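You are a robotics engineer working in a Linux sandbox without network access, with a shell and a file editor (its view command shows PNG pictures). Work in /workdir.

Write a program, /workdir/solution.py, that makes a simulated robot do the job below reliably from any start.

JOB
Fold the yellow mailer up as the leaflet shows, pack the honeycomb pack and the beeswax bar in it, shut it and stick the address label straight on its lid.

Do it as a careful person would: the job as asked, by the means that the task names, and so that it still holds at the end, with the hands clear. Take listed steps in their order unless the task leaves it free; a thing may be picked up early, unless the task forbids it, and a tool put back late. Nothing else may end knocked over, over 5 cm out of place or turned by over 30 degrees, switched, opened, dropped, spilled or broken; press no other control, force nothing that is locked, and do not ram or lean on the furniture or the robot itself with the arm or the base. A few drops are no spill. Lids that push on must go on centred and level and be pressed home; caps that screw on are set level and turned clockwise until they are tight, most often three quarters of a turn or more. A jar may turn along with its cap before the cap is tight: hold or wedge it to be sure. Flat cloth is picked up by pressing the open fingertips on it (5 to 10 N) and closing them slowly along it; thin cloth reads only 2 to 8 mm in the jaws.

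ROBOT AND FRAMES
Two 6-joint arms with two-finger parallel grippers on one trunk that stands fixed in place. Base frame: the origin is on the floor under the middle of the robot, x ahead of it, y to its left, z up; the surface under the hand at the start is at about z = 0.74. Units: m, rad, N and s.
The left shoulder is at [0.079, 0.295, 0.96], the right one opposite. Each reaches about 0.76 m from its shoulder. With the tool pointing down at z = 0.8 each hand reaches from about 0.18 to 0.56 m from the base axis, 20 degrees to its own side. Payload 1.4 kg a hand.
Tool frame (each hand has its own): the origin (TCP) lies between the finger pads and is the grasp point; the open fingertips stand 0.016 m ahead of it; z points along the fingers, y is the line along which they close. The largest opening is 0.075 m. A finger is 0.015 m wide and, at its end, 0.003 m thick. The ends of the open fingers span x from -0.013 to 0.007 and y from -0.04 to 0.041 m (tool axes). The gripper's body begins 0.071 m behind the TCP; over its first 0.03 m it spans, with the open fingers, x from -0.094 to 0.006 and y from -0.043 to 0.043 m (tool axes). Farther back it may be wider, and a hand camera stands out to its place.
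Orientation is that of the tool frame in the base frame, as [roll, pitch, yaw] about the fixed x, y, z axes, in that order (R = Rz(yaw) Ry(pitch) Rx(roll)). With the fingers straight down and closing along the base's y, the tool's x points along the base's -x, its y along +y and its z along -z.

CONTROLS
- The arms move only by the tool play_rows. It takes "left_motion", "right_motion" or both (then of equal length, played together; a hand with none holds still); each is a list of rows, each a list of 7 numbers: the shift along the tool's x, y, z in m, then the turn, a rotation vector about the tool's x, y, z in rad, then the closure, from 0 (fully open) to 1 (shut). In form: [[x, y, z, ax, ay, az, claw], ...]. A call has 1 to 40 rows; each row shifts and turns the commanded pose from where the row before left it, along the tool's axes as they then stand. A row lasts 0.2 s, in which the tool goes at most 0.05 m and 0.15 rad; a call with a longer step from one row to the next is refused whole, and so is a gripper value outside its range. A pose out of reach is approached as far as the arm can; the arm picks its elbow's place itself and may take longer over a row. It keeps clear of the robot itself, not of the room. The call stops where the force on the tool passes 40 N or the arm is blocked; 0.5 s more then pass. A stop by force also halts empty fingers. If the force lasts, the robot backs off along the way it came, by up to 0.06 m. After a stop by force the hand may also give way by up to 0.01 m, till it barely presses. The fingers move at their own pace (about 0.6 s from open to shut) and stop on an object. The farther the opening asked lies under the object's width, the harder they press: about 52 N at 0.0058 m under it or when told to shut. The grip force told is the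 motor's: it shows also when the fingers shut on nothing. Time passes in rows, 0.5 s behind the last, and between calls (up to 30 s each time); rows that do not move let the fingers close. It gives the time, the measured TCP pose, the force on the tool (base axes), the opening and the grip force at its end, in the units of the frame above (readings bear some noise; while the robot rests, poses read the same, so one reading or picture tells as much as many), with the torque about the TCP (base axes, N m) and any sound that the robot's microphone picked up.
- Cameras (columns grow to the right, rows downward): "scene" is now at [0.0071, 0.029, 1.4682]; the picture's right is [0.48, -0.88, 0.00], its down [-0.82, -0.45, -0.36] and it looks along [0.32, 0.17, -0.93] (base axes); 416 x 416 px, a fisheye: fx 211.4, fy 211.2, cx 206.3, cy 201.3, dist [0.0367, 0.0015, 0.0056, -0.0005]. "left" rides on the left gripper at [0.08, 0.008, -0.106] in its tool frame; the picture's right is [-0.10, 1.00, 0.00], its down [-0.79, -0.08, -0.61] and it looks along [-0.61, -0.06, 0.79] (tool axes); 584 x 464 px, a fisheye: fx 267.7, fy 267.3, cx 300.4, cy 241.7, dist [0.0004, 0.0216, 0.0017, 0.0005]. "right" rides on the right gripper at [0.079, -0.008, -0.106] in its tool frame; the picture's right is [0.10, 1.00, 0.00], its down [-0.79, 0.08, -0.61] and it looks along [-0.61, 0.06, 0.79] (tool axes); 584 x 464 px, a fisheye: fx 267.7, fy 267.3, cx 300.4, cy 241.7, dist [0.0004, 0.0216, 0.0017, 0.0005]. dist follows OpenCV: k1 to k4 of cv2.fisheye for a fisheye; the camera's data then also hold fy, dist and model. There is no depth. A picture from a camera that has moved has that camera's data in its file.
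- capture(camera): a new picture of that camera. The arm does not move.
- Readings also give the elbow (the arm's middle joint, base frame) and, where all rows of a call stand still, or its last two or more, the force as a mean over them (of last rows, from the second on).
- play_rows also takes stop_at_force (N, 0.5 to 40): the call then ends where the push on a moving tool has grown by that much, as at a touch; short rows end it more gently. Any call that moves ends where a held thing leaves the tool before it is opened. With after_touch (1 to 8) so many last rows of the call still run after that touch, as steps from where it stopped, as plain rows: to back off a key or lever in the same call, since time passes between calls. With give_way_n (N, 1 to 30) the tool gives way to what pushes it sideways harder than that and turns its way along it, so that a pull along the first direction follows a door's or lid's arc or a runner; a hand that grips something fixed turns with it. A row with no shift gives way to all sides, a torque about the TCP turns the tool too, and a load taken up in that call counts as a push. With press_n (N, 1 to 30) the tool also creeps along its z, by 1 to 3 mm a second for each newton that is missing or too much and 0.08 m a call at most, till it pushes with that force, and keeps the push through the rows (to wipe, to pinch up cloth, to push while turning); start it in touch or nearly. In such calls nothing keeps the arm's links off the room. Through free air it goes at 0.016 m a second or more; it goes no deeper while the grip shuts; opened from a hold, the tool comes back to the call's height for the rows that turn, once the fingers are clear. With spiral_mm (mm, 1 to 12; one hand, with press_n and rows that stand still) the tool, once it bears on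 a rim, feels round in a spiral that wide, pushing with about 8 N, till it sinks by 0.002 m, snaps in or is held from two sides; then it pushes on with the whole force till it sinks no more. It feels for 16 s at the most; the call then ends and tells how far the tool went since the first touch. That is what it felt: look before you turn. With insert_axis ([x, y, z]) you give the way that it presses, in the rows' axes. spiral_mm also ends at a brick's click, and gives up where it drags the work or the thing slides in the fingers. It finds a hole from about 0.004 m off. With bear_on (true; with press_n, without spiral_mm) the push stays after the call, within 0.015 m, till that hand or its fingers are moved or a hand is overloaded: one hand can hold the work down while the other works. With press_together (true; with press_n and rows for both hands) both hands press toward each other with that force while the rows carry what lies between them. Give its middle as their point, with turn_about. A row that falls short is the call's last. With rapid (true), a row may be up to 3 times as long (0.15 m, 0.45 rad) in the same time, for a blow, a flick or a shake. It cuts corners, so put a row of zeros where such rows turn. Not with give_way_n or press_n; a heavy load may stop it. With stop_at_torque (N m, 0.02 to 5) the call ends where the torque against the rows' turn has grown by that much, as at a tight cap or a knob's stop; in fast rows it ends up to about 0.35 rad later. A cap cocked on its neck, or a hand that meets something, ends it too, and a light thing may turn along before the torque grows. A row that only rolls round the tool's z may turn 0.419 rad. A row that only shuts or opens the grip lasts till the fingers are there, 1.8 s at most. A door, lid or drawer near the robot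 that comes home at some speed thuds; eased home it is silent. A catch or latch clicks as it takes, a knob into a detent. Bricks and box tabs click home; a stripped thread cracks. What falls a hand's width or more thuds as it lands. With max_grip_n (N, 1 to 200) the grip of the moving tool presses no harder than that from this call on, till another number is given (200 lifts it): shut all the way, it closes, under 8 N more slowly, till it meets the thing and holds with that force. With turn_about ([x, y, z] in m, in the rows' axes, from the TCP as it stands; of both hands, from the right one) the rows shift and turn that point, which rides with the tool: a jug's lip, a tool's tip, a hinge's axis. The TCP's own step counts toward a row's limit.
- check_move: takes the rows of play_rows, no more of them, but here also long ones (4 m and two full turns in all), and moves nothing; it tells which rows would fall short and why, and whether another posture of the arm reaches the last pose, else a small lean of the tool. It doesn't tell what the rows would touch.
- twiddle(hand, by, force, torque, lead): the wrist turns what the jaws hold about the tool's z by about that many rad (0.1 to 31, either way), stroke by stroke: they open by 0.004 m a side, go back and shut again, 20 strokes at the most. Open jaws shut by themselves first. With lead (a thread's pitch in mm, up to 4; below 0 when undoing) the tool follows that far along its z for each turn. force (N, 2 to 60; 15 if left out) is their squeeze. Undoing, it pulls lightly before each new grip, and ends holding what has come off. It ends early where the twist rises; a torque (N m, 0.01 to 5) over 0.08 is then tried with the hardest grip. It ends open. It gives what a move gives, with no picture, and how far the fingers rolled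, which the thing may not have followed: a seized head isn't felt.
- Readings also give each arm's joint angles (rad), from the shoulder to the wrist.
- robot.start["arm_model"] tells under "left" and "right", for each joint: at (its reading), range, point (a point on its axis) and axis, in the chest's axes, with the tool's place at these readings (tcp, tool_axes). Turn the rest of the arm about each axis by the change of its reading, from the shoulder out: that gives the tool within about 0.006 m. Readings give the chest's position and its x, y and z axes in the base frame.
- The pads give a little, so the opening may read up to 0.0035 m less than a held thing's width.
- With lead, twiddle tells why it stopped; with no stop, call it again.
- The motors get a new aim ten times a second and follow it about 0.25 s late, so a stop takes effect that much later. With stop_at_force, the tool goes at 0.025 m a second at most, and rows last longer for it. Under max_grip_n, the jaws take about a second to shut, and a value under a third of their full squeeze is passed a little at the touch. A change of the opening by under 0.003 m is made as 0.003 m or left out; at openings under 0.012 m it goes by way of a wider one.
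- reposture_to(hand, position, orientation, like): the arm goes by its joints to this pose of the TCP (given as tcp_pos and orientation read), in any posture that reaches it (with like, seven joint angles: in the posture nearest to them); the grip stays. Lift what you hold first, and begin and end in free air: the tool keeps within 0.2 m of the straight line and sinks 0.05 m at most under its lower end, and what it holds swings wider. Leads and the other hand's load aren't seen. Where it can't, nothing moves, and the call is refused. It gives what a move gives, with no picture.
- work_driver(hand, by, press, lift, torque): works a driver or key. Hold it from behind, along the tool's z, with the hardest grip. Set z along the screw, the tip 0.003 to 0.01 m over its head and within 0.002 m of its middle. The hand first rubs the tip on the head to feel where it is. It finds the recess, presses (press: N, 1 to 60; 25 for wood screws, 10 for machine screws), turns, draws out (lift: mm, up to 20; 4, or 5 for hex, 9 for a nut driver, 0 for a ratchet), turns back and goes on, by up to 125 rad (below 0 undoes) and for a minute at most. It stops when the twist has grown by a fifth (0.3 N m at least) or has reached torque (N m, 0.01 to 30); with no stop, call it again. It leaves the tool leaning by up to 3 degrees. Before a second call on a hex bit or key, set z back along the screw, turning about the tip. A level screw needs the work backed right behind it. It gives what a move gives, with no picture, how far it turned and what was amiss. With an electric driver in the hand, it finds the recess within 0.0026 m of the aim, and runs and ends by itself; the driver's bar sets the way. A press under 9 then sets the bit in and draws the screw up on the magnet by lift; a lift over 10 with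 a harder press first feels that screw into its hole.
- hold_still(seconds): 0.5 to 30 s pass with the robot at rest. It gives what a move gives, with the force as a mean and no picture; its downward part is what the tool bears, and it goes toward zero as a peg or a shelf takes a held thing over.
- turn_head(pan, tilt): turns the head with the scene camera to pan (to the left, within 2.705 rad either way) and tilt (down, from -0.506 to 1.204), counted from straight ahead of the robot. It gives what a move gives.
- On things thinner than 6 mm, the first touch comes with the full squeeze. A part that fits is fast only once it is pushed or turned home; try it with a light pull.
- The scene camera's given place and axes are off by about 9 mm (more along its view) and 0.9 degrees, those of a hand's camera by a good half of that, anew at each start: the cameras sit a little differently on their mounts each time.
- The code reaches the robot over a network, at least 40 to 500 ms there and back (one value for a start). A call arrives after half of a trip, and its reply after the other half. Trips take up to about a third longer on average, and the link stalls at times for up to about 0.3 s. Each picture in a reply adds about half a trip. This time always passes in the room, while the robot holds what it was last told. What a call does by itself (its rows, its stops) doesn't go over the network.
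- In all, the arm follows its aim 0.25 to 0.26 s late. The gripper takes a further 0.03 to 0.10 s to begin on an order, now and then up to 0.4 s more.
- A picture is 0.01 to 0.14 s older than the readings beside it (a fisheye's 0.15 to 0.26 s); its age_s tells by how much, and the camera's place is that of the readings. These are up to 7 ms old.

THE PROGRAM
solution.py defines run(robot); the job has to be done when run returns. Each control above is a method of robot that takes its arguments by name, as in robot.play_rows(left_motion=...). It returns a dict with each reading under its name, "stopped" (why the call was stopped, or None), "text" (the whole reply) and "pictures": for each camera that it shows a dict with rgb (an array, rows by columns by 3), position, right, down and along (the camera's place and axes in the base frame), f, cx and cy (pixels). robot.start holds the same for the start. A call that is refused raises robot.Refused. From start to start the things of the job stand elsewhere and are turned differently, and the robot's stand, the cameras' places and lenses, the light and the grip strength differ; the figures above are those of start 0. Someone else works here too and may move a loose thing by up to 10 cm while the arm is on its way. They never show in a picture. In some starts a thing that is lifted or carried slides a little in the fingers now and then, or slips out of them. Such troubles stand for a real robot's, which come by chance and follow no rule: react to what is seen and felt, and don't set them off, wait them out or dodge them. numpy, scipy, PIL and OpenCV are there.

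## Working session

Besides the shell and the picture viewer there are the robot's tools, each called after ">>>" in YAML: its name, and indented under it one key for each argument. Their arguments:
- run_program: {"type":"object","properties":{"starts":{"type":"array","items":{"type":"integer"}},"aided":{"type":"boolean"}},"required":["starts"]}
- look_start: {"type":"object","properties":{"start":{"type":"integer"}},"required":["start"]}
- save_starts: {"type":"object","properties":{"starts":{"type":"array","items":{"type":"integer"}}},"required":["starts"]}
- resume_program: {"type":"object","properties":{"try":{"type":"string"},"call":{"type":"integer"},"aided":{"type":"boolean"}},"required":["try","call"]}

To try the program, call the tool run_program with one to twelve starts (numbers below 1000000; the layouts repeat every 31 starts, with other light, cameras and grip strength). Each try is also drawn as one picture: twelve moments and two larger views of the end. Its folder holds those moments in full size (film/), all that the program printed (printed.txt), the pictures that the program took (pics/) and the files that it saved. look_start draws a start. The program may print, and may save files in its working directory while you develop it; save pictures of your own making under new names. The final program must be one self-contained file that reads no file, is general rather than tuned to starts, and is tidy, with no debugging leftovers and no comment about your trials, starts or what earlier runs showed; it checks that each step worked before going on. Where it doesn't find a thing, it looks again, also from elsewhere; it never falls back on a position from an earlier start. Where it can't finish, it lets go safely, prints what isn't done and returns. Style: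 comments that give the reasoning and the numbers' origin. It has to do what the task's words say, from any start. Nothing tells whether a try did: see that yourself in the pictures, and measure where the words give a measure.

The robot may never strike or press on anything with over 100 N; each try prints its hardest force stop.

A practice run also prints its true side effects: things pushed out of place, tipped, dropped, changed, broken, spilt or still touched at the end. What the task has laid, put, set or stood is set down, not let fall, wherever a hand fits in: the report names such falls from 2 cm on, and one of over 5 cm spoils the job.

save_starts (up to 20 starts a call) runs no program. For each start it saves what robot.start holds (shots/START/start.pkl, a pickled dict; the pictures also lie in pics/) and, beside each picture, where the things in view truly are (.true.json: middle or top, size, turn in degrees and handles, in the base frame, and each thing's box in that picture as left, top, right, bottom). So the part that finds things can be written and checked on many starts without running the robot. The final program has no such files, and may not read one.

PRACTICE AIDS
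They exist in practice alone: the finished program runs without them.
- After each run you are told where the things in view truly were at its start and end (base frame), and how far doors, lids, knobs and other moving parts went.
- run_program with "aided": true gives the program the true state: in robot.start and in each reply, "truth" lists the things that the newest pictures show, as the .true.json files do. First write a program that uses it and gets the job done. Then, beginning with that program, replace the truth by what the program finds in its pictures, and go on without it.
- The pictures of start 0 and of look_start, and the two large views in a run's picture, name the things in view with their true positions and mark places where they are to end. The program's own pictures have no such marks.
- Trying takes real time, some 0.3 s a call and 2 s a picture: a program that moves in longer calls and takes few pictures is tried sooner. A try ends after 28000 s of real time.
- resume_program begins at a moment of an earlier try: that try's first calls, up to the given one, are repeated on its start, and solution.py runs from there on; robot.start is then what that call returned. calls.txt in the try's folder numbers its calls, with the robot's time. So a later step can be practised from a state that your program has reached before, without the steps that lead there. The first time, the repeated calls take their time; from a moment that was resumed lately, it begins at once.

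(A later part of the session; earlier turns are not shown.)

View /workdir/v.png

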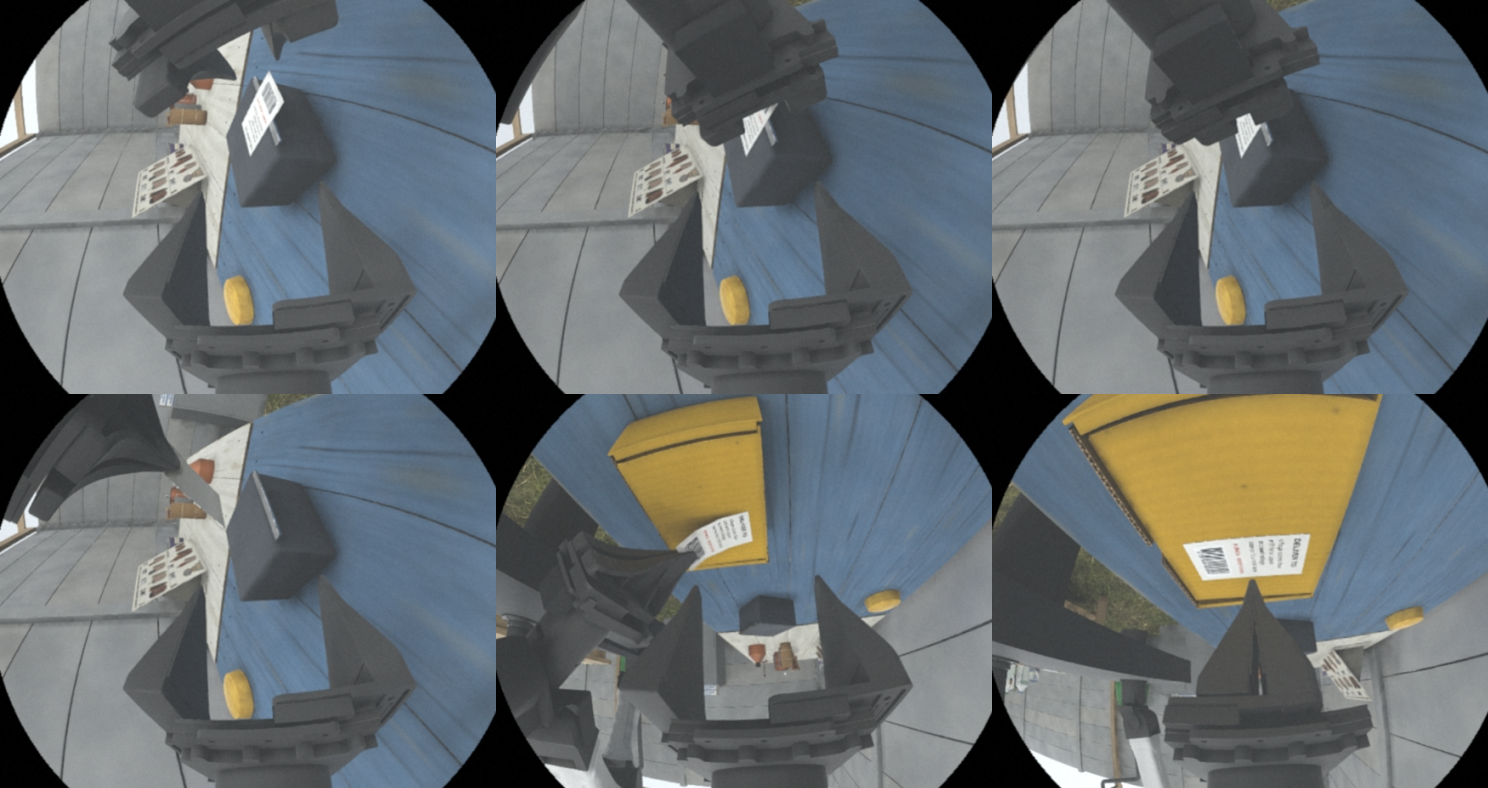

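```bash
cd /workdir/dev; wc -l *.py; cat p_core.py
```

```text
    31 base0.py
    49 cal0.py
    13 cal1.py
    40 dry.py
    79 e.py
    79 e_label_exp.py
    18 e_main.py
    79 e_stages.py
    32 e_survey.py
    72 fit0.py
    17 kfit.py
    15 kfit2.py
    13 lib.py
    11 mk.py
   109 p_box.py
   307 p_core.py
   732 p_ops.py
    97 p_plan.py
   231 p_see.py
    40 t_cal.py
    14 t_edge.py
    25 t_reach.py
    45 util.py
    89 view.py
    88 x_dev.py
  2325 total
import itertools
import time

import cv2
import numpy as np
from scipy.spatial import ConvexHull, cKDTree
from scipy.spatial.transform import Rotation
from scipy.stats import qmc

HANDS = ("left", "right")
TABLE = 0.74
UP = np.array([0.0, 0.0, 1.0])


def unit(v):
    v = np.asarray(v, float)
    return v / np.linalg.norm(v)


def rot(v):
    """Rotation matrix of a rotation vector (Rodrigues)."""
    return cv2.Rodrigues(np.asarray(v, float))[0]


def rotvec(R):
    return Rotation.from_matrix(R).as_rotvec()


def rx(deg):
    return rot([np.radians(deg), 0, 0])


def ry(deg):
    return rot([0, np.radians(deg), 0])


def rz(deg):
    return rot([0, 0, np.radians(deg)])


def cross(a, b):
    return np.array([a[1] * b[2] - a[2] * b[1], a[2] * b[0] - a[0] * b[2], a[0] * b[1] - a[1] * b[0]])


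DOWN = np.diag([-1.0, 1.0, -1.0])
TIP = np.array([0.0, 0.0, 0.016])
JOINTS = [0, 1, 3, 4, 5, 6]
STIFFNESS = np.array([250, 300, 250, 12, 12, 9.0])


def skin(corners, spacing):
    """Points all over the convex hull of some corners, about spacing apart."""
    corners, points = np.array(corners, float), []
    for a, b, c in corners[ConvexHull(corners).simplices]:
        n = int(max(np.linalg.norm(b - a), np.linalg.norm(c - a), np.linalg.norm(c - b)) / spacing) + 1
        points += [a + (b - a) * i / n + (c - a) * j / n for i in range(n + 1) for j in range(n + 1 - i)]
    points = np.array(points)
    return points[np.unique(np.round(points / spacing), axis=0, return_index=True)[1]]


def block(xs, ys, zs):
    return np.array([[x, y, z] for x in xs for y in ys for z in zs], float)


def tube(a, b, radius, rings):
    u = unit(cross(b - a, [0.3, 0.5, 0.8]))
    v = cross(unit(b - a), u)
    turn = np.arange(10)[:, None] * np.pi / 5
    return (np.linspace(a, b, rings)[:, None] + radius * (np.cos(turn) * u + np.sin(turn) * v)).reshape(-1, 3)


# The hand's shape in tool axes. A finger is a triangular blade: straight on the camera's side, sloping by 45 degrees on
# the other, 3 mm thick at its end. Behind it come the gripper's body, its motor and the camera on a stalk.
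BLADE = np.r_[skin(np.r_[block((6, -6), (0, 3), (16,)), block((6,), (0, 22), (-55,)), block((-60,), (0, 24), (-35, -55))], 6),
              skin(np.r_[block((6,), (0, 22), (-55, -71)), block((-60,), (0, 24), (-35,)), block((-100,), (0, 28), (-45, -71))], 10)] / 1000
PALM = np.r_[skin(block((-94, 6), (-43, 43), (-101, -71)), 12), tube(np.array([-44, 0, -101]), np.array([-44, 0, -200]), 33, 7),
             tube(np.array([-10, 0, -100]), np.array([80, 0, -122]), 12, 8), skin(block((68, 98), (-22, 22), (-136, -104)), 10)] / 1000


class Arm:
    """One arm's kinematics, as read and as it truly stands."""

    load = np.zeros((0, 3))

    def __init__(self, name, start):
        m = start["arm_model"][name]
        self.name = name
        chest = np.array(start["chest position"])
        self.at = np.array(m["at"])[JOINTS]
        self.range = np.array(m["range"])[JOINTS]
        self.point = np.array(m["point"])[JOINTS] + chest
        self.axis = np.array([unit(m["axis"][j]) for j in JOINTS])
        self.tcp = np.array(m["tcp"]) + chest
        self.tool = Rotation.from_matrix(np.array(m["tool_axes"]).T).as_matrix()
        # errors: 6 joint offsets, foot turn and shift, camera mount turn and shift
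        self.err = np.zeros(18)
        self.aim = None
        self.miss = 0.0
        self.read(start)
        self.sync()
        self.q_home = self.q

    def read(self, reply):
        n = self.name
        self.q = np.array(reply[n + "_joint angles"])[JOINTS]
        self.p = np.array(reply[n + "_tcp_pos"])
        self.R = Rotation.from_euler("xyz", reply[n + "_orientation"]).as_matrix()
        self.force = np.array(reply.get(n + "_mean force", reply[n + "_wrist_force"]))
        self.width = reply[n + "_grip_width"]

    def sync(self):
        self.cmd = (self.p, self.R)
        self.aim = Aim(*self.pose(), self.aim.claw if self.aim else 0.0)
        self.q_goal = self.q

    def chain(self, q):
        R, t = np.eye(3), np.zeros(3)
        axes, points = [], []
        for j in range(6):
            a, p = R @ self.axis[j], R @ self.point[j] + t
            axes.append(a)
            points.append(p)
            Q = rot(a * (q[j] - self.at[j]))
            R, t = Q @ R, Q @ (t - p) + p
        return R @ self.tcp + t, R @ self.tool, np.array(axes), np.array(points)

    def true_chain(self, q, err=None):
        err = self.err if err is None else err
        p, R, axes, points = self.chain(q + err[:6])
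        F, foot = rot(err[6:9]), self.point[0]
        return F @ (p - foot) + foot + err[9:12], F @ R, axes @ F.T, (points - foot) @ F.T + foot + err[9:12]

    def exact_q(self):
        """Joint angles refined by the pose reading, which has more digits."""
        p, R, axes, points = self.chain(self.q)
        J = np.vstack([np.cross(axes, p - points).T, axes.T * 0.1])
        e = np.r_[self.p - p, rotvec(self.R @ R.T) * 0.1]
        return self.q + np.linalg.solve(J.T @ J + 1e-4 * np.eye(6), J.T @ e)

    def pose(self):
        """True place of the shut fingertips and the tool's axes."""
        p, R = self.true_chain(self.exact_q())[:2]
        return p + R @ TIP, R

    def solve(self, tip, R, q):
        """Joint angles for a true pose, and how far they miss it."""
        p = tip - R @ TIP
        for _ in range(40):
            pq, Rq, axes, points = self.true_chain(q)
            e = np.r_[p - pq, rotvec(R @ Rq.T) * 0.2]
            miss = np.linalg.norm(e)
            if miss < 2e-5:
                break
            J = np.vstack([np.cross(axes, pq - points).T, axes.T * 0.2])
            step = np.linalg.solve(J.T @ J + 1e-5 * np.eye(6), J.T @ e)
            step *= min(1.0, 0.4 / np.abs(step).max())
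            new = np.clip(q + step, self.range[:, 0] + 0.01, self.range[:, 1] - 0.01)
            if np.abs(new - q).max() < 1e-5:
                break
            q = new
        return q, miss

    def posture(self, aim):
        """The joint angles for an aim; None unless there is room to spare at the joints and the elbow is not yet straight."""
        # the fourth joint lies about 0.25 m behind the fingertips, which rules most poses out at once
        if np.linalg.norm(aim.tip() + aim.R @ [-0.044, 0, -0.256] - self.point[1]) > 0.55:
            return None
        q, miss = self.solve(aim.tip(), aim.R, self.q_home)
        points = self.chain(q)[3]
        spare = np.minimum(q - self.range[:, 0], self.range[:, 1] - q).min()
        return q if miss < 1e-3 and spare > 0.08 and np.linalg.norm(points[3] - points[1]) < 0.497 else None

    def aim_at(self, q, claw):
        p, R = self.true_chain(q)[:2]
        return Aim(p + R @ TIP, R, claw)

    def shape(self, q, claw):
        """Points on the hand, the wrist and the forearm."""
        p, R, axes, at = self.true_chain(q)
        finger = BLADE + [0, 0.0375 * (1 - claw), 0]
        return np.r_[np.r_[finger, finger * [1, -1, 1], PALM, self.load] @ R.T + p, tube(at[3] - 0.038 * axes[3], at[3] + 0.038 * axes[3], 0.033, 5),
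                     tube(at[4] - 0.07 * axes[4], at[4] + 0.02 * axes[4], 0.03, 6), tube(at[3], at[2] + 0.04 * UP, 0.03, 14)]

    def sweep(self, aims):
        return np.vstack([self.shape(self.solve(aim.tip(), aim.R, self.q_home)[0], aim.claw) for aim in aims])

    def row(self, aim):
        """The row that takes the commanded pose to an aim."""
        self.q_goal, miss = self.solve(aim.tip(), aim.R, self.q_goal)
        self.miss = max(self.miss, miss)
        axes, points = self.true_chain(self.q_goal)[2:]
        p, R = self.chain(self.q_goal + (np.cross(axes, aim.p - points) @ aim.push + axes @ aim.twist) / STIFFNESS)[:2]
        p0, R0 = self.cmd
        shift, turn = R0.T @ (p - p0), rotvec(R0.T @ R)
        # a row that would be too long is cut to the limit; the next one makes up for it
        part = 1 / max(1, np.linalg.norm(shift) / 0.0495, np.linalg.norm(turn) / 0.149)
        self.cmd, self.aim = (p0 + R0 @ shift * part, R0 @ rot(turn * part)), aim
        return [float(v) for v in np.r_[shift * part, turn * part, aim.claw]]

    def where(self):
        """True place of the tool point that the last aim was about."""
        tip, R = self.pose()
        return tip + R @ (self.aim.at - TIP)


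class Aim:
    """Where a point of the tool (at) is to be, the tool's axes, the closure and the force it is to exert."""

    twist = np.zeros(3)

    def __init__(self, p, R, claw, at=TIP, push=(0, 0, 0), twist=(0, 0, 0)):
        self.p, self.R, self.claw = np.asarray(p, float), R, float(claw)
        self.at, self.push, self.twist = np.asarray(at, float), np.asarray(push, float), np.asarray(twist, float)

    def tip(self):
        return self.p + self.R @ (TIP - self.at)

    def but(self, shift=0.0, **changes):
        values = dict(p=self.p + shift, R=self.R, claw=self.claw, at=self.at, push=self.push, twist=self.twist)
        return Aim(**{**values, **changes})

    def turned(self, point, Q):
        return self.but(p=point + Q @ (self.p - point), R=Q @ self.R)

    def toward(self, other, t):
        p = self.p + self.R @ (other.at - self.at)
        R = self.R @ rot(rotvec(self.R.T @ other.R) * t)
        return Aim(p + (other.p - p) * t, R, other.claw, other.at, self.push + (other.push - self.push) * t,
                   self.twist + (other.twist - self.twist) * t)


class Rig:
    def __init__(self, robot):
        self.robot = robot
        self.reply = robot.start
        self.arms = {h: Arm(h, robot.start) for h in HANDS}

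    def note(self, reply):
        self.reply = reply
        for arm in self.arms.values():
            arm.read(reply)
        return reply

    def anchor(self, hand):
        """Rows are relative; an absolute order to stay put tells what the commanded pose is."""
        arm = self.arms[hand]
        p, R = arm.p, arm.R
        try:
            self.note(self.robot.reposture_to(hand=hand, position=p.tolist(), like=list(self.reply[hand + "_joint angles"]),
                                              orientation=Rotation.from_matrix(R).as_euler("xyz").tolist()))
        except self.robot.Refused:
            pass
        arm.sync()
        arm.cmd = (p, R)

    def move(self, paths, step=0.035, turn=0.12, rest=0, **options):
        """paths: {hand: [Aim, ...]}, equally long; straight lines between."""
        arms = [self.arms[h] for h in paths]
        rows = {h: [] for h in paths}
        for goals in zip(*paths.values()):
            starts = [a.aim for a in arms]
            n = 1
            for s, g in zip(starts, goals):
                n = max(n, np.linalg.norm(g.tip() - s.tip()) / step, np.linalg.norm(rotvec(s.R.T @ g.R)) / turn,
                        np.linalg.norm(g.push - s.push) / 3)
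            n = int(np.ceil(n - 1e-6))
            for a, s, g in zip(arms, starts, goals):
                rows[a.name] += [a.row(s.toward(g, (i + 1) / n)) for i in range(n)]
        for a in arms:
            if a.miss > 0.002:
                print("out of reach", a.name, np.round(a.aim.p * 1000), round(a.miss, 4), np.degrees(a.q_goal))
            a.miss = 0.0
            rows[a.name] += [[0.0] * 6 + [a.aim.claw]] * rest
        for i in range(0, len(rows[arms[0].name]), 40):
            reply = self.note(self.robot.play_rows(**{h + "_motion": r[i:i + 40] for h, r in rows.items()}, **options))
            if reply["stopped"] or "out of reach" in reply["text"]:
                print("stopped:", reply["stopped"], [l for l in reply["text"].split("\n") if "out of reach" in l])
                for a in arms:
                    self.anchor(a.name)
                return False
        return True

    def go(self, hand, *path, **options):
        return self.move({hand: path}, **options)

    def wait(self, seconds):
        self.note(self.robot.hold_still(seconds=seconds))


def tool(jaws, camera, lean=0.0, pitch=0.0):
    """Tool axes: fingers down, closing along jaws, the camera on the given side; the tips are then swung
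    away from the camera by pitch and toward jaws by lean (degrees)."""
    x = cross(UP, jaws)
    x = unit(x) * np.sign(x @ camera)
    R = np.c_[x, cross(-UP, x), -UP]
    return rot(cross(-UP, unit(jaws)) * np.radians(lean)) @ rot(cross(UP, x) * np.radians(pitch)) @ R


def fingertip(R, toward, opening):
    """The tool point at the gripping face's end, on the finger that lies toward this direction. It is the corner
    on the camera's side, which is lowest when the tips swing away from the camera."""
    return TIP + [0.006, np.sign(R[:, 1] @ toward) * opening / 2000, 0]


def claw(opening):
    """The closure for an opening in mm."""
    return 1 - opening / 75
```

```bash
cd /workdir/dev; cat p_box.py; cat p_see.py
```

```text
# The blank as it lies flat, in mm: x to its right, y toward the lid, origin in the middle of the floor.
# Each panel: its parent, a point of its crease, the way it points from there, and its outline.
CARD = 2.6
PANELS = {
    "floor": (None, (0, 0), (0, 1), [(-98, -59), (98, -59), (98, 59), (-98, 59)]),
    "front": ("floor", (0, -59), (0, -1), [(-94.7, -59), (-94.7, -116.5), (94.7, -116.5), (94.7, -59)]),
    "back": ("floor", (0, 59), (0, 1), [(94.7, 59), (94.7, 117), (-94.7, 117), (-94.7, 59)]),
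    "lid": ("back", (0, 117), (0, 1), [(87, 117), (87, 231.7), (-87, 231.7), (-87, 117)]),
    "tuck": ("lid", (0, 231.7), (0, 1), [(82.5, 231.7), (82.5, 262), (80, 274), (74, 281), (64, 284), (-64, 284),
                                         (-74, 281), (-80, 274), (-82.5, 262), (-82.5, 231.7)]),
}
SIDE_PANELS = {
    "front ear": ("front", (94.7, -88), [(94.7, -114.8), (123, -113.2), (148.5, -100), (148.5, -62), (94.7, -62)]),
    "back ear": ("back", (94.7, 88), [(94.7, 62), (148.5, 62), (148.5, 100), (123, 113.2), (94.7, 114.8)]),
    "wing": ("lid", (87, 188), [(87, 119.5), (100, 123.5), (110, 131), (122, 146), (135.5, 168), (135.5, 209), (87, 225.5)]),
    "outer": ("floor", (98, 0), [(98, -60.5), (156, -60.5), (156, 60.5), (98, 60.5)]),
    "top": ("outer", (156, 0), [(156, -56.5), (163, -56.3), (163, 56.3), (156, 56.5)]),
    "inner": ("top", (163, 0), [(163, -56.3), (218, -53.5), (218, 53.5), (163, 56.3)]),
}
SIGN = {"left": -1, "right": 1}
for _side, _s in SIGN.items():
    for _name, (_parent, _at, _outline) in SIDE_PANELS.items():
        PANELS[f"{_side} {_name}"] = (f"{_side} {_parent}" if _parent in SIDE_PANELS else _parent, (_s * _at[0], _at[1]), (_s, 0),
                                      [(_s * x, y) for x, y in _outline[::_s]])
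SLABS = [(name, np.array([(x, y, z) for x, y in outline for z in (-CARD / 2, CARD / 2)])) for name, (*_, outline) in PANELS.items()]
SLABS += [(side + " inner", block((s * 218, s * 220.5), (t * 21, t * 41), (-CARD / 2, CARD / 2))) for side, s in SIGN.items() for t in (-1, 1)]
FACES = {name: skin([(x, y, z) for x, y in panel[3] for z in (-0.1, 0.1)], 5) for name, panel in PANELS.items()}


class Box:
    """Where the mailer is and how far each crease is folded (degrees)."""

    def __init__(self, x, y, yaw, angles=None):
        self.x, self.y, self.yaw = x, y, yaw
        self.angles = dict.fromkeys(PANELS, 0.0) if angles is None else dict(angles)

    @property
    def R(self):
        return rz(self.yaw)

    def p(self, x, y, z):
        """A place given in the mailer's axes (mm over the table), in the base frame."""
        return np.array([self.x, self.y, TABLE]) + self.R @ np.array([x, y, z], float) / 1000

    def local(self, p):
        return self.R.T @ (p - [self.x, self.y, TABLE]) * 1000

    def frames(self, angles=None):
        """For each panel the turn and shift that take the flat card's middle plane to the mailer's axes."""
        angles = {**self.angles, **(angles or {})}
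        frames = {"floor": (np.eye(3), np.array([0, 0, CARD / 2]))}
        for name, (parent, at, out, _) in PANELS.items():
            if parent:
                R, t = frames[parent]
                Q, at = rot(np.array([out[1], -out[0], 0]) * np.radians(angles[name])), np.array([*at, 0])
                frames[name] = (R @ Q, t + R @ (at - Q @ at))
        return frames

    def on(self, name, point, angles=None):
        """A point of a panel (as given on the flat blank) and the panel's axes, in the base frame."""
        R, t = self.frames(angles)[name]
        return self.p(*(R @ np.array(point, float) + t)), self.R @ R

    def at(self, x, y, yaw, **angles):
        return Box(x, y, yaw, {**self.angles, **angles})

    def bodies(self):
        """The corners of each convex part, in the base frame."""
        frames, R, middle = self.frames(), self.R, self.p(0, 0, 0)
        return [(corners @ frames[name][0].T + frames[name][1]) @ R.T / 1000 + middle for name, corners in SLABS]

    def standing(self, angles=None, but=()):
        """Points on all the card that stands clear of the table."""
        points = np.vstack([FACES[name] @ R.T + t for name, (R, t) in self.frames(angles).items() if name not in but])
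        return points[points[:, 2] > 12] @ self.R.T / 1000 + self.p(0, 0, 0)

    def spots(self):
        """Places (mailer's axes) where a fingertip can press: on card that lies flat, away from edges and from what stands."""
        frames = self.frames()
        flat = [np.array(panel[3], np.float32) for name, panel in PANELS.items() if frames[name][0][2, 2] > 0.99]
        spots = np.array([(x, y, CARD) for x in range(-210, 211, 15) for y in range(-105, 280, 15)
                          if any(cv2.pointPolygonTest(outline, (x, y), True) > 11 for outline in flat)])
        standing = self.standing()
        if len(standing):
            tree = cKDTree((standing - self.p(0, 0, 0)) @ self.R[:, :2] * 1000)
            spots = spots[tree.query(spots[:, :2])[0] > 70]
        return spots


class Thing:
    """A block that stands on the table: its middle, the way its length points, and its size in mm."""

    def __init__(self, x, y, yaw, size, base=TABLE):
        self.x, self.y, self.yaw, self.size, self.base = x, y, yaw, size, base

    def p(self, x, y, z):
        return np.array([self.x, self.y, self.base]) + rz(self.yaw) @ np.array([x, y, z], float) / 1000

    def at(self, x, y, yaw):
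        return Thing(x, y, yaw, self.size, self.base)

    def bodies(self):
        length, width, height = self.size
        return [block((-length / 2, length / 2), (-width / 2, width / 2), (0, height)) @ rz(self.yaw).T / 1000 + self.p(0, 0, 0)]

    def points(self):
        return skin(self.bodies()[0], 0.006)


# A raster over the table, on which pictures and shapes are compared: rows run along x, columns along y.
CELL = 0.0025
CORNER = np.array([0.05, -0.85])
RASTER = np.stack(np.meshgrid(np.arange(400), np.arange(680), indexing="ij"), -1) * CELL + CORNER


def cells(xy):
    """Column and row of places on the table."""
    return ((xy - CORNER) / CELL)[..., ::-1]


def fill(shapes):
    """The cells inside some convex shapes, each given by points on the table."""
    mask = np.zeros(RASTER.shape[:2], np.uint8)
    for shape in shapes:
        cv2.fillConvexPoly(mask, cv2.convexHull(np.int32(cells(shape[:, :2]) * 16)), 1, shift=4)
    return mask > 0


def distance(mask):
    return np.minimum(cv2.distanceTransform(np.uint8(~mask), cv2.DIST_L2, 5) * CELL, 9)


def grown(mask, by):
    return distance(mask) <= by


def warmth(rgb):
    return (rgb[..., 0] - rgb[..., 2]) / (rgb.sum(-1) + 30)


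class View:
    """A picture and the true place of its camera. Things are found by their outlines against the blue table."""

    def __init__(self, picture, p, R):
        self.lens, self.p, self.R = picture, p, R
        rgb = cv2.GaussianBlur(picture["rgb"].astype(np.float32), (0, 0), 0.7)
        # The bluest pixels are the table's; giving it one colour takes the camera's cast and brightness out.
        # The warmth is then -0.13 for the table, -0.05 to 0 for grey and white, and 0.22 for yellow.
        warm = warmth(rgb)
        rgb *= [105, 130, 160] / np.median(rgb[warm < np.percentile(warm, 2) + 0.03], axis=0)
        self.warm, self.light = warm, light = warmth(rgb), rgb.mean(-1)
        table, yellow, white = (warm < -0.085) & (light < 190), warm > 0.1, (light > 190) & (warm < 0.05)
        kinds = {"yellow": (yellow, table), "pale": (~table & (light > 105), table), "dark": (~table & ~yellow & (light < 125), table),
                 "white": (white, light < 175)}
        # 1 where a pixel has the colour of that kind of thing, -1 where it has that of its background
        self.signs = {kind: np.float32(inside) - outside for kind, (inside, outside) in kinds.items()}
        self.maps = {}

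    def project(self, points):
        d = (points - self.p) @ self.R
        r = np.hypot(d[..., 0], d[..., 1]) + 1e-9
        angle = np.arctan2(r, d[..., 2])
        scale = angle * np.polyval([*self.lens["dist"][::-1], 1], angle ** 2) / r
        return d[..., :2] * scale[..., None] * [self.lens["f"], self.lens["fy"]] + [self.lens["cx"], self.lens["cy"]]

    def shadow(self, points):
        """Where the rays through some points meet the table."""
        d = points - self.p
        return self.p[:2] + d[..., :2] * (TABLE - self.p[2]) / np.minimum(d[..., 2:], -0.01)

    def pixels(self, image, uv):
        return cv2.remap(image, np.float32(uv), None, cv2.INTER_LINEAR)

    def map(self, kind):
        if kind not in self.maps:
            self.maps[kind] = self.pixels(self.signs[kind], self.project(np.dstack([RASTER, np.full(RASTER.shape[:2], TABLE)])))
        return self.maps[kind]

    def covers(self, *things):
        """The cells of the raster that some things hide from this camera."""
        return fill(self.shadow(body) for thing in things for body in thing.bodies())

    def match(self, thing, kind, reach, turns, known=()):
        """Slide and turn a thing's silhouette to where it is filled and has background all round: the thing there, and a score up to 1."""
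        pad = int(reach / CELL)
        signs = np.pad(np.where(grown(self.covers(*known), 0.004), np.float32(-1), self.map(kind)) if known else self.map(kind), pad)
        best = (-1, thing)
        for turn in turns:
            inside = self.covers(thing.at(thing.x, thing.y, thing.yaw + turn))
            if not inside.any():
                continue
            near = grown(inside, 0.012)
            col, row, width, height = cv2.boundingRect(np.uint8(near))
            template = (inside / inside.sum() - (near & ~inside) / (near & ~inside).sum())[row:row + height, col:col + width]
            scores = cv2.matchTemplate(signs[row:row + height + 2 * pad, col:col + width + 2 * pad], np.float32(template / 2), cv2.TM_CCORR)
            _, score, _, (dy, dx) = cv2.minMaxLoc(scores)
            if score > best[0]:
                best = (score, thing.at(thing.x + (dx - pad) * CELL, thing.y + (dy - pad) * CELL, thing.yaw + turn))
        return best[1], best[0]

    def outline(self, bodies):
        """Points on the silhouette of some convex bodies, as mixtures of their corners, and the outward normals in the picture."""
        corners = np.vstack(bodies)
        flat, uv = self.shadow(corners), self.project(corners)
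        firsts = np.cumsum([0] + [len(body) for body in bodies])
        hulls = [a + cv2.convexHull(np.float32(flat[a:b] * 1000), returnPoints=False)[:, 0] for a, b in zip(firsts, firsts[1:])]
        tail, head = np.concatenate(hulls), np.concatenate([np.roll(hull, -1) for hull in hulls])
        side = (flat[head] - flat[tail]) @ [[0, -1], [1, 0]]
        side /= np.linalg.norm(side, axis=1, keepdims=True) + 1e-12
        counts = np.minimum(np.linalg.norm(uv[head] - uv[tail], axis=1) // 3, 30).astype(int)
        edge = np.repeat(np.arange(len(tail)), counts)
        mix = np.zeros((len(edge), len(corners)))
        mix[range(len(edge)), head[edge]] = along = np.concatenate([(np.arange(n) + 0.5) / max(n, 1) for n in counts])
        mix[range(len(edge)), tail[edge]] = 1 - along
        points = mix @ corners
        # a point counts where no other body lies within three pixels of it
        beyond = self.shadow(points) + side[edge] * 3 * np.linalg.norm(points - self.p, axis=1, keepdims=True) / self.lens["f"]
        outside = beyond @ side.T > np.sum(flat[tail] * side, 1)
        free = np.logical_or.reduceat(outside, np.cumsum([0] + [len(hull) for hull in hulls[:-1]]), axis=1).all(1)
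        at = self.project(points)
        normal = (self.project(points + 1e-3 * (corners[head] - corners[tail])[edge]) - at) @ [[0, 1], [-1, 0]]
        return mix[free], at[free], (normal / np.linalg.norm(normal, axis=1, keepdims=True))[free]

    def edges(self, at, normal, kind, radius):
        """Along each normal, how far off the step from the thing's colour to its background lies, and whether there is one."""
        steps = np.arange(-radius - 3, radius + 3.1, 0.5)
        uv = at[:, None] + steps[:, None] * normal[:, None]
        # shade and shadows change the warmth little; only the white label is better told by its brightness
        value, sign = self.pixels(self.light if kind == "white" else self.warm, uv), self.pixels(self.signs[kind], uv)
        slope = (value[:, 4:-8] - value[:, 8:-4]) * (1 - 0.5 * np.abs(steps[6:-6]) / radius)
        slope *= (sign[:, 1:-11] > 0.5) & (sign[:, 11:-1] < -0.5)
        k = slope.argmax(1)
        window = value[np.arange(len(k))[:, None], k[:, None] + np.arange(13)]
        # the edge lies where a sharp step would hold the same amount of the thing's colour
        share = (window - window[:, -1:]) / np.maximum(window[:, :1] - window[:, -1:], 1e-6)
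        return steps[k] + (np.clip(share, 0, 1).sum(1) - 0.5) / 2, slope.max(1) > 0

    def fit(self, make, spread, kind, radii):
        """Fit the bodies make(x) to the picture, with x expected about 0 within spread. Gives x, its information
        matrix, and the part of the outline that was found where the fit puts it."""
        spread = np.r_[spread, 0.5]
        x, H, found = np.zeros(len(spread)), np.eye(len(spread)), 0.0
        for radius in radii:
            mix, at, normal = self.outline(make(x[:-1] * spread[:-1]))
            if len(at) == 0:
                break
            off, seen = self.edges(at, normal, kind, radius)
            # the last unknown is a bias in pixels, by which blur and shading move all edges outward
            J = [np.sum((self.project(mix @ np.vstack(make(((x + dx) * spread)[:-1]))) - at) * normal, 1) / 0.01 for dx in np.eye(len(x))[:-1] * 0.01]
            J = np.c_[np.transpose(J), np.full(len(at), spread[-1])][seen]
            off, step = off[seen] - x[-1] * spread[-1], np.zeros(len(x))
            for scale in np.geomspace(radius, max(radius / 6, 0.6), 6):
                weight = 1 / (1 + ((off - J @ step) / scale) ** 2) ** 2
                H = J.T @ (J * weight[:, None]) + np.eye(len(x))
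                step = np.linalg.solve(H, J.T @ (off * weight) - x)
            x, found = x + step, np.sum(np.abs(off - J @ step) < 1.5) / len(at)
        return (x * spread)[:-1], np.linalg.inv((np.linalg.inv(H) * np.outer(spread, spread))[:-1, :-1]), found

    def refine(self, thing, kind, loose=None, radii=(5, 3, 2)):
        """The thing's place by its edges. loose: the creases that are fitted too, with the doubt about each in degrees."""
        loose = loose or {}
        moved = lambda x: thing.at(thing.x + x[0], thing.y + x[1], thing.yaw + x[2], **{n: thing.angles[n] + d for n, d in zip(loose, x[3:])})
        x, _, found = self.fit(lambda x: moved(x).bodies(), [0.01, 0.01, 8, *loose.values()], kind, radii)
        return moved(x), found


class Eyes:
    """Takes pictures, and learns from the flat blank where the cameras and the hands truly are."""

    # The errors to expect. Of an arm: joint offsets, turn and shift of its foot, turn and shift of its camera.
    ARM = np.repeat([0.03, 0.02, 0.003, 0.008, 0.004], [6, 3, 3, 3, 3])
    HEAD = np.array([0.012, 0.012, 0.012, 0.006, 0.006, 0.009])
    # what that leaves unexplained in one picture: sag and play of the joints
    PLAY = np.repeat([0.002, 0.0007], 3)

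    def __init__(self, rig):
        self.rig = rig
        self.head = np.zeros(6)
        self.blanks, self.sights = [], []

    def place(self, camera, picture, q, err):
        """The camera's true place and axes, for given errors."""
        p, R = np.array(picture["position"]), Rotation.from_matrix(np.c_[picture["right"], picture["down"], picture["along"]]).as_matrix()
        if camera == "scene":
            return p + R @ err[3:], R @ rot(err[:3])
        arm = self.rig.arms[camera]
        (p0, R0), (p1, R1) = arm.chain(q)[:2], arm.true_chain(q, err)[:2]
        return p1 + R1 @ (R0.T @ (p - p0) + err[15:]), R1 @ rot(err[12:15]) @ R0.T @ R

    def view(self, camera="scene"):
        picture, arm = self.rig.robot.capture(camera=camera)["pictures"][camera], self.rig.arms.get(camera)
        q = arm.exact_q() if arm else None
        view = View(picture, *self.place(camera, picture, q, arm.err if arm else self.head))
        view.source = (camera, picture, q)
        return view

    def sight(self, view):
        """Note where a camera stands as told by the newest blank's outline. Tells whether the blank was seen well."""
        blank = self.blanks[-1]
        seen, _ = view.match(blank, "yellow", 0.04, range(-9, 10, 3))
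        bodies = seen.bodies()
        # to turn and shift the camera is to move the blank the other way
        x, H, found = view.fit(lambda x: [(body - view.p - x[3:]) @ rot(x[:3]) + view.p for body in bodies],
                               np.repeat([0.04, 0.012], 3), "yellow", (20, 12, 7, 4, 2, 2))
        good = found > 0.3
        if good:
            weights = np.linalg.cholesky(np.linalg.inv(np.linalg.inv(H) * 4 + np.diag(self.PLAY ** 2))).T
            self.sights.append((view.source, len(self.blanks) - 1, seen, view.p + x[3:], rot(x[:3]) @ view.R, weights))
        self.found = found
        return good

    def calibrate(self):
        """The errors of both arms and the head's camera, and the blank's places, that explain all sights best."""
        spread = np.r_[self.ARM, self.ARM, self.HEAD, [0.03, 0.03, 3] * len(self.blanks)]
        start = np.r_[np.zeros(42), np.ravel([(b.x, b.y, b.yaw) for b in self.blanks])]

        def misfit(x):
            v = start + x * spread
            errors, out = dict(left=v[:18], right=v[18:36], scene=v[36:42]), [x]
            for (camera, picture, q), k, seen, p, R, weights in self.sights:
                blank = Box(*v[42 + 3 * k:45 + 3 * k])
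                p1, R1 = self.place(camera, picture, q, errors[camera])
                out.append(weights @ np.r_[rotvec(seen.R @ blank.R.T @ R1 @ R.T), seen.p(*blank.local(p1)) - p])
            return np.concatenate(out)

        # the problem is nearly linear, so one Jacobian serves; reweighting keeps a bad sight from pulling
        x = (np.r_[self.rig.arms["left"].err, self.rig.arms["right"].err, self.head, start[42:]] - start) / spread
        off = misfit(x)
        J = np.transpose([(misfit(x + dx) - off) / 0.01 for dx in np.eye(len(x)) * 0.01])
        for turn in range(8):
            weight = np.r_[np.ones(len(x)), np.repeat(1 / (1 + np.mean(off[len(x):].reshape(-1, 6) ** 2, 1) * (turn > 1) / 4), 6)]
            x = x - np.linalg.solve(J.T @ (J * weight[:, None]), J.T @ (off * weight))
            off = misfit(x)
        v = start + x * spread
        self.rig.arms["left"].err, self.rig.arms["right"].err, self.head = v[:18], v[18:36], v[36:42]
        self.blanks = [Box(*pose) for pose in v[42:].reshape(-1, 3)]
        self.cov = np.linalg.inv(J.T @ J) * np.outer(spread, spread)
        self.res = off[len(v):].reshape(-1, 6)
```

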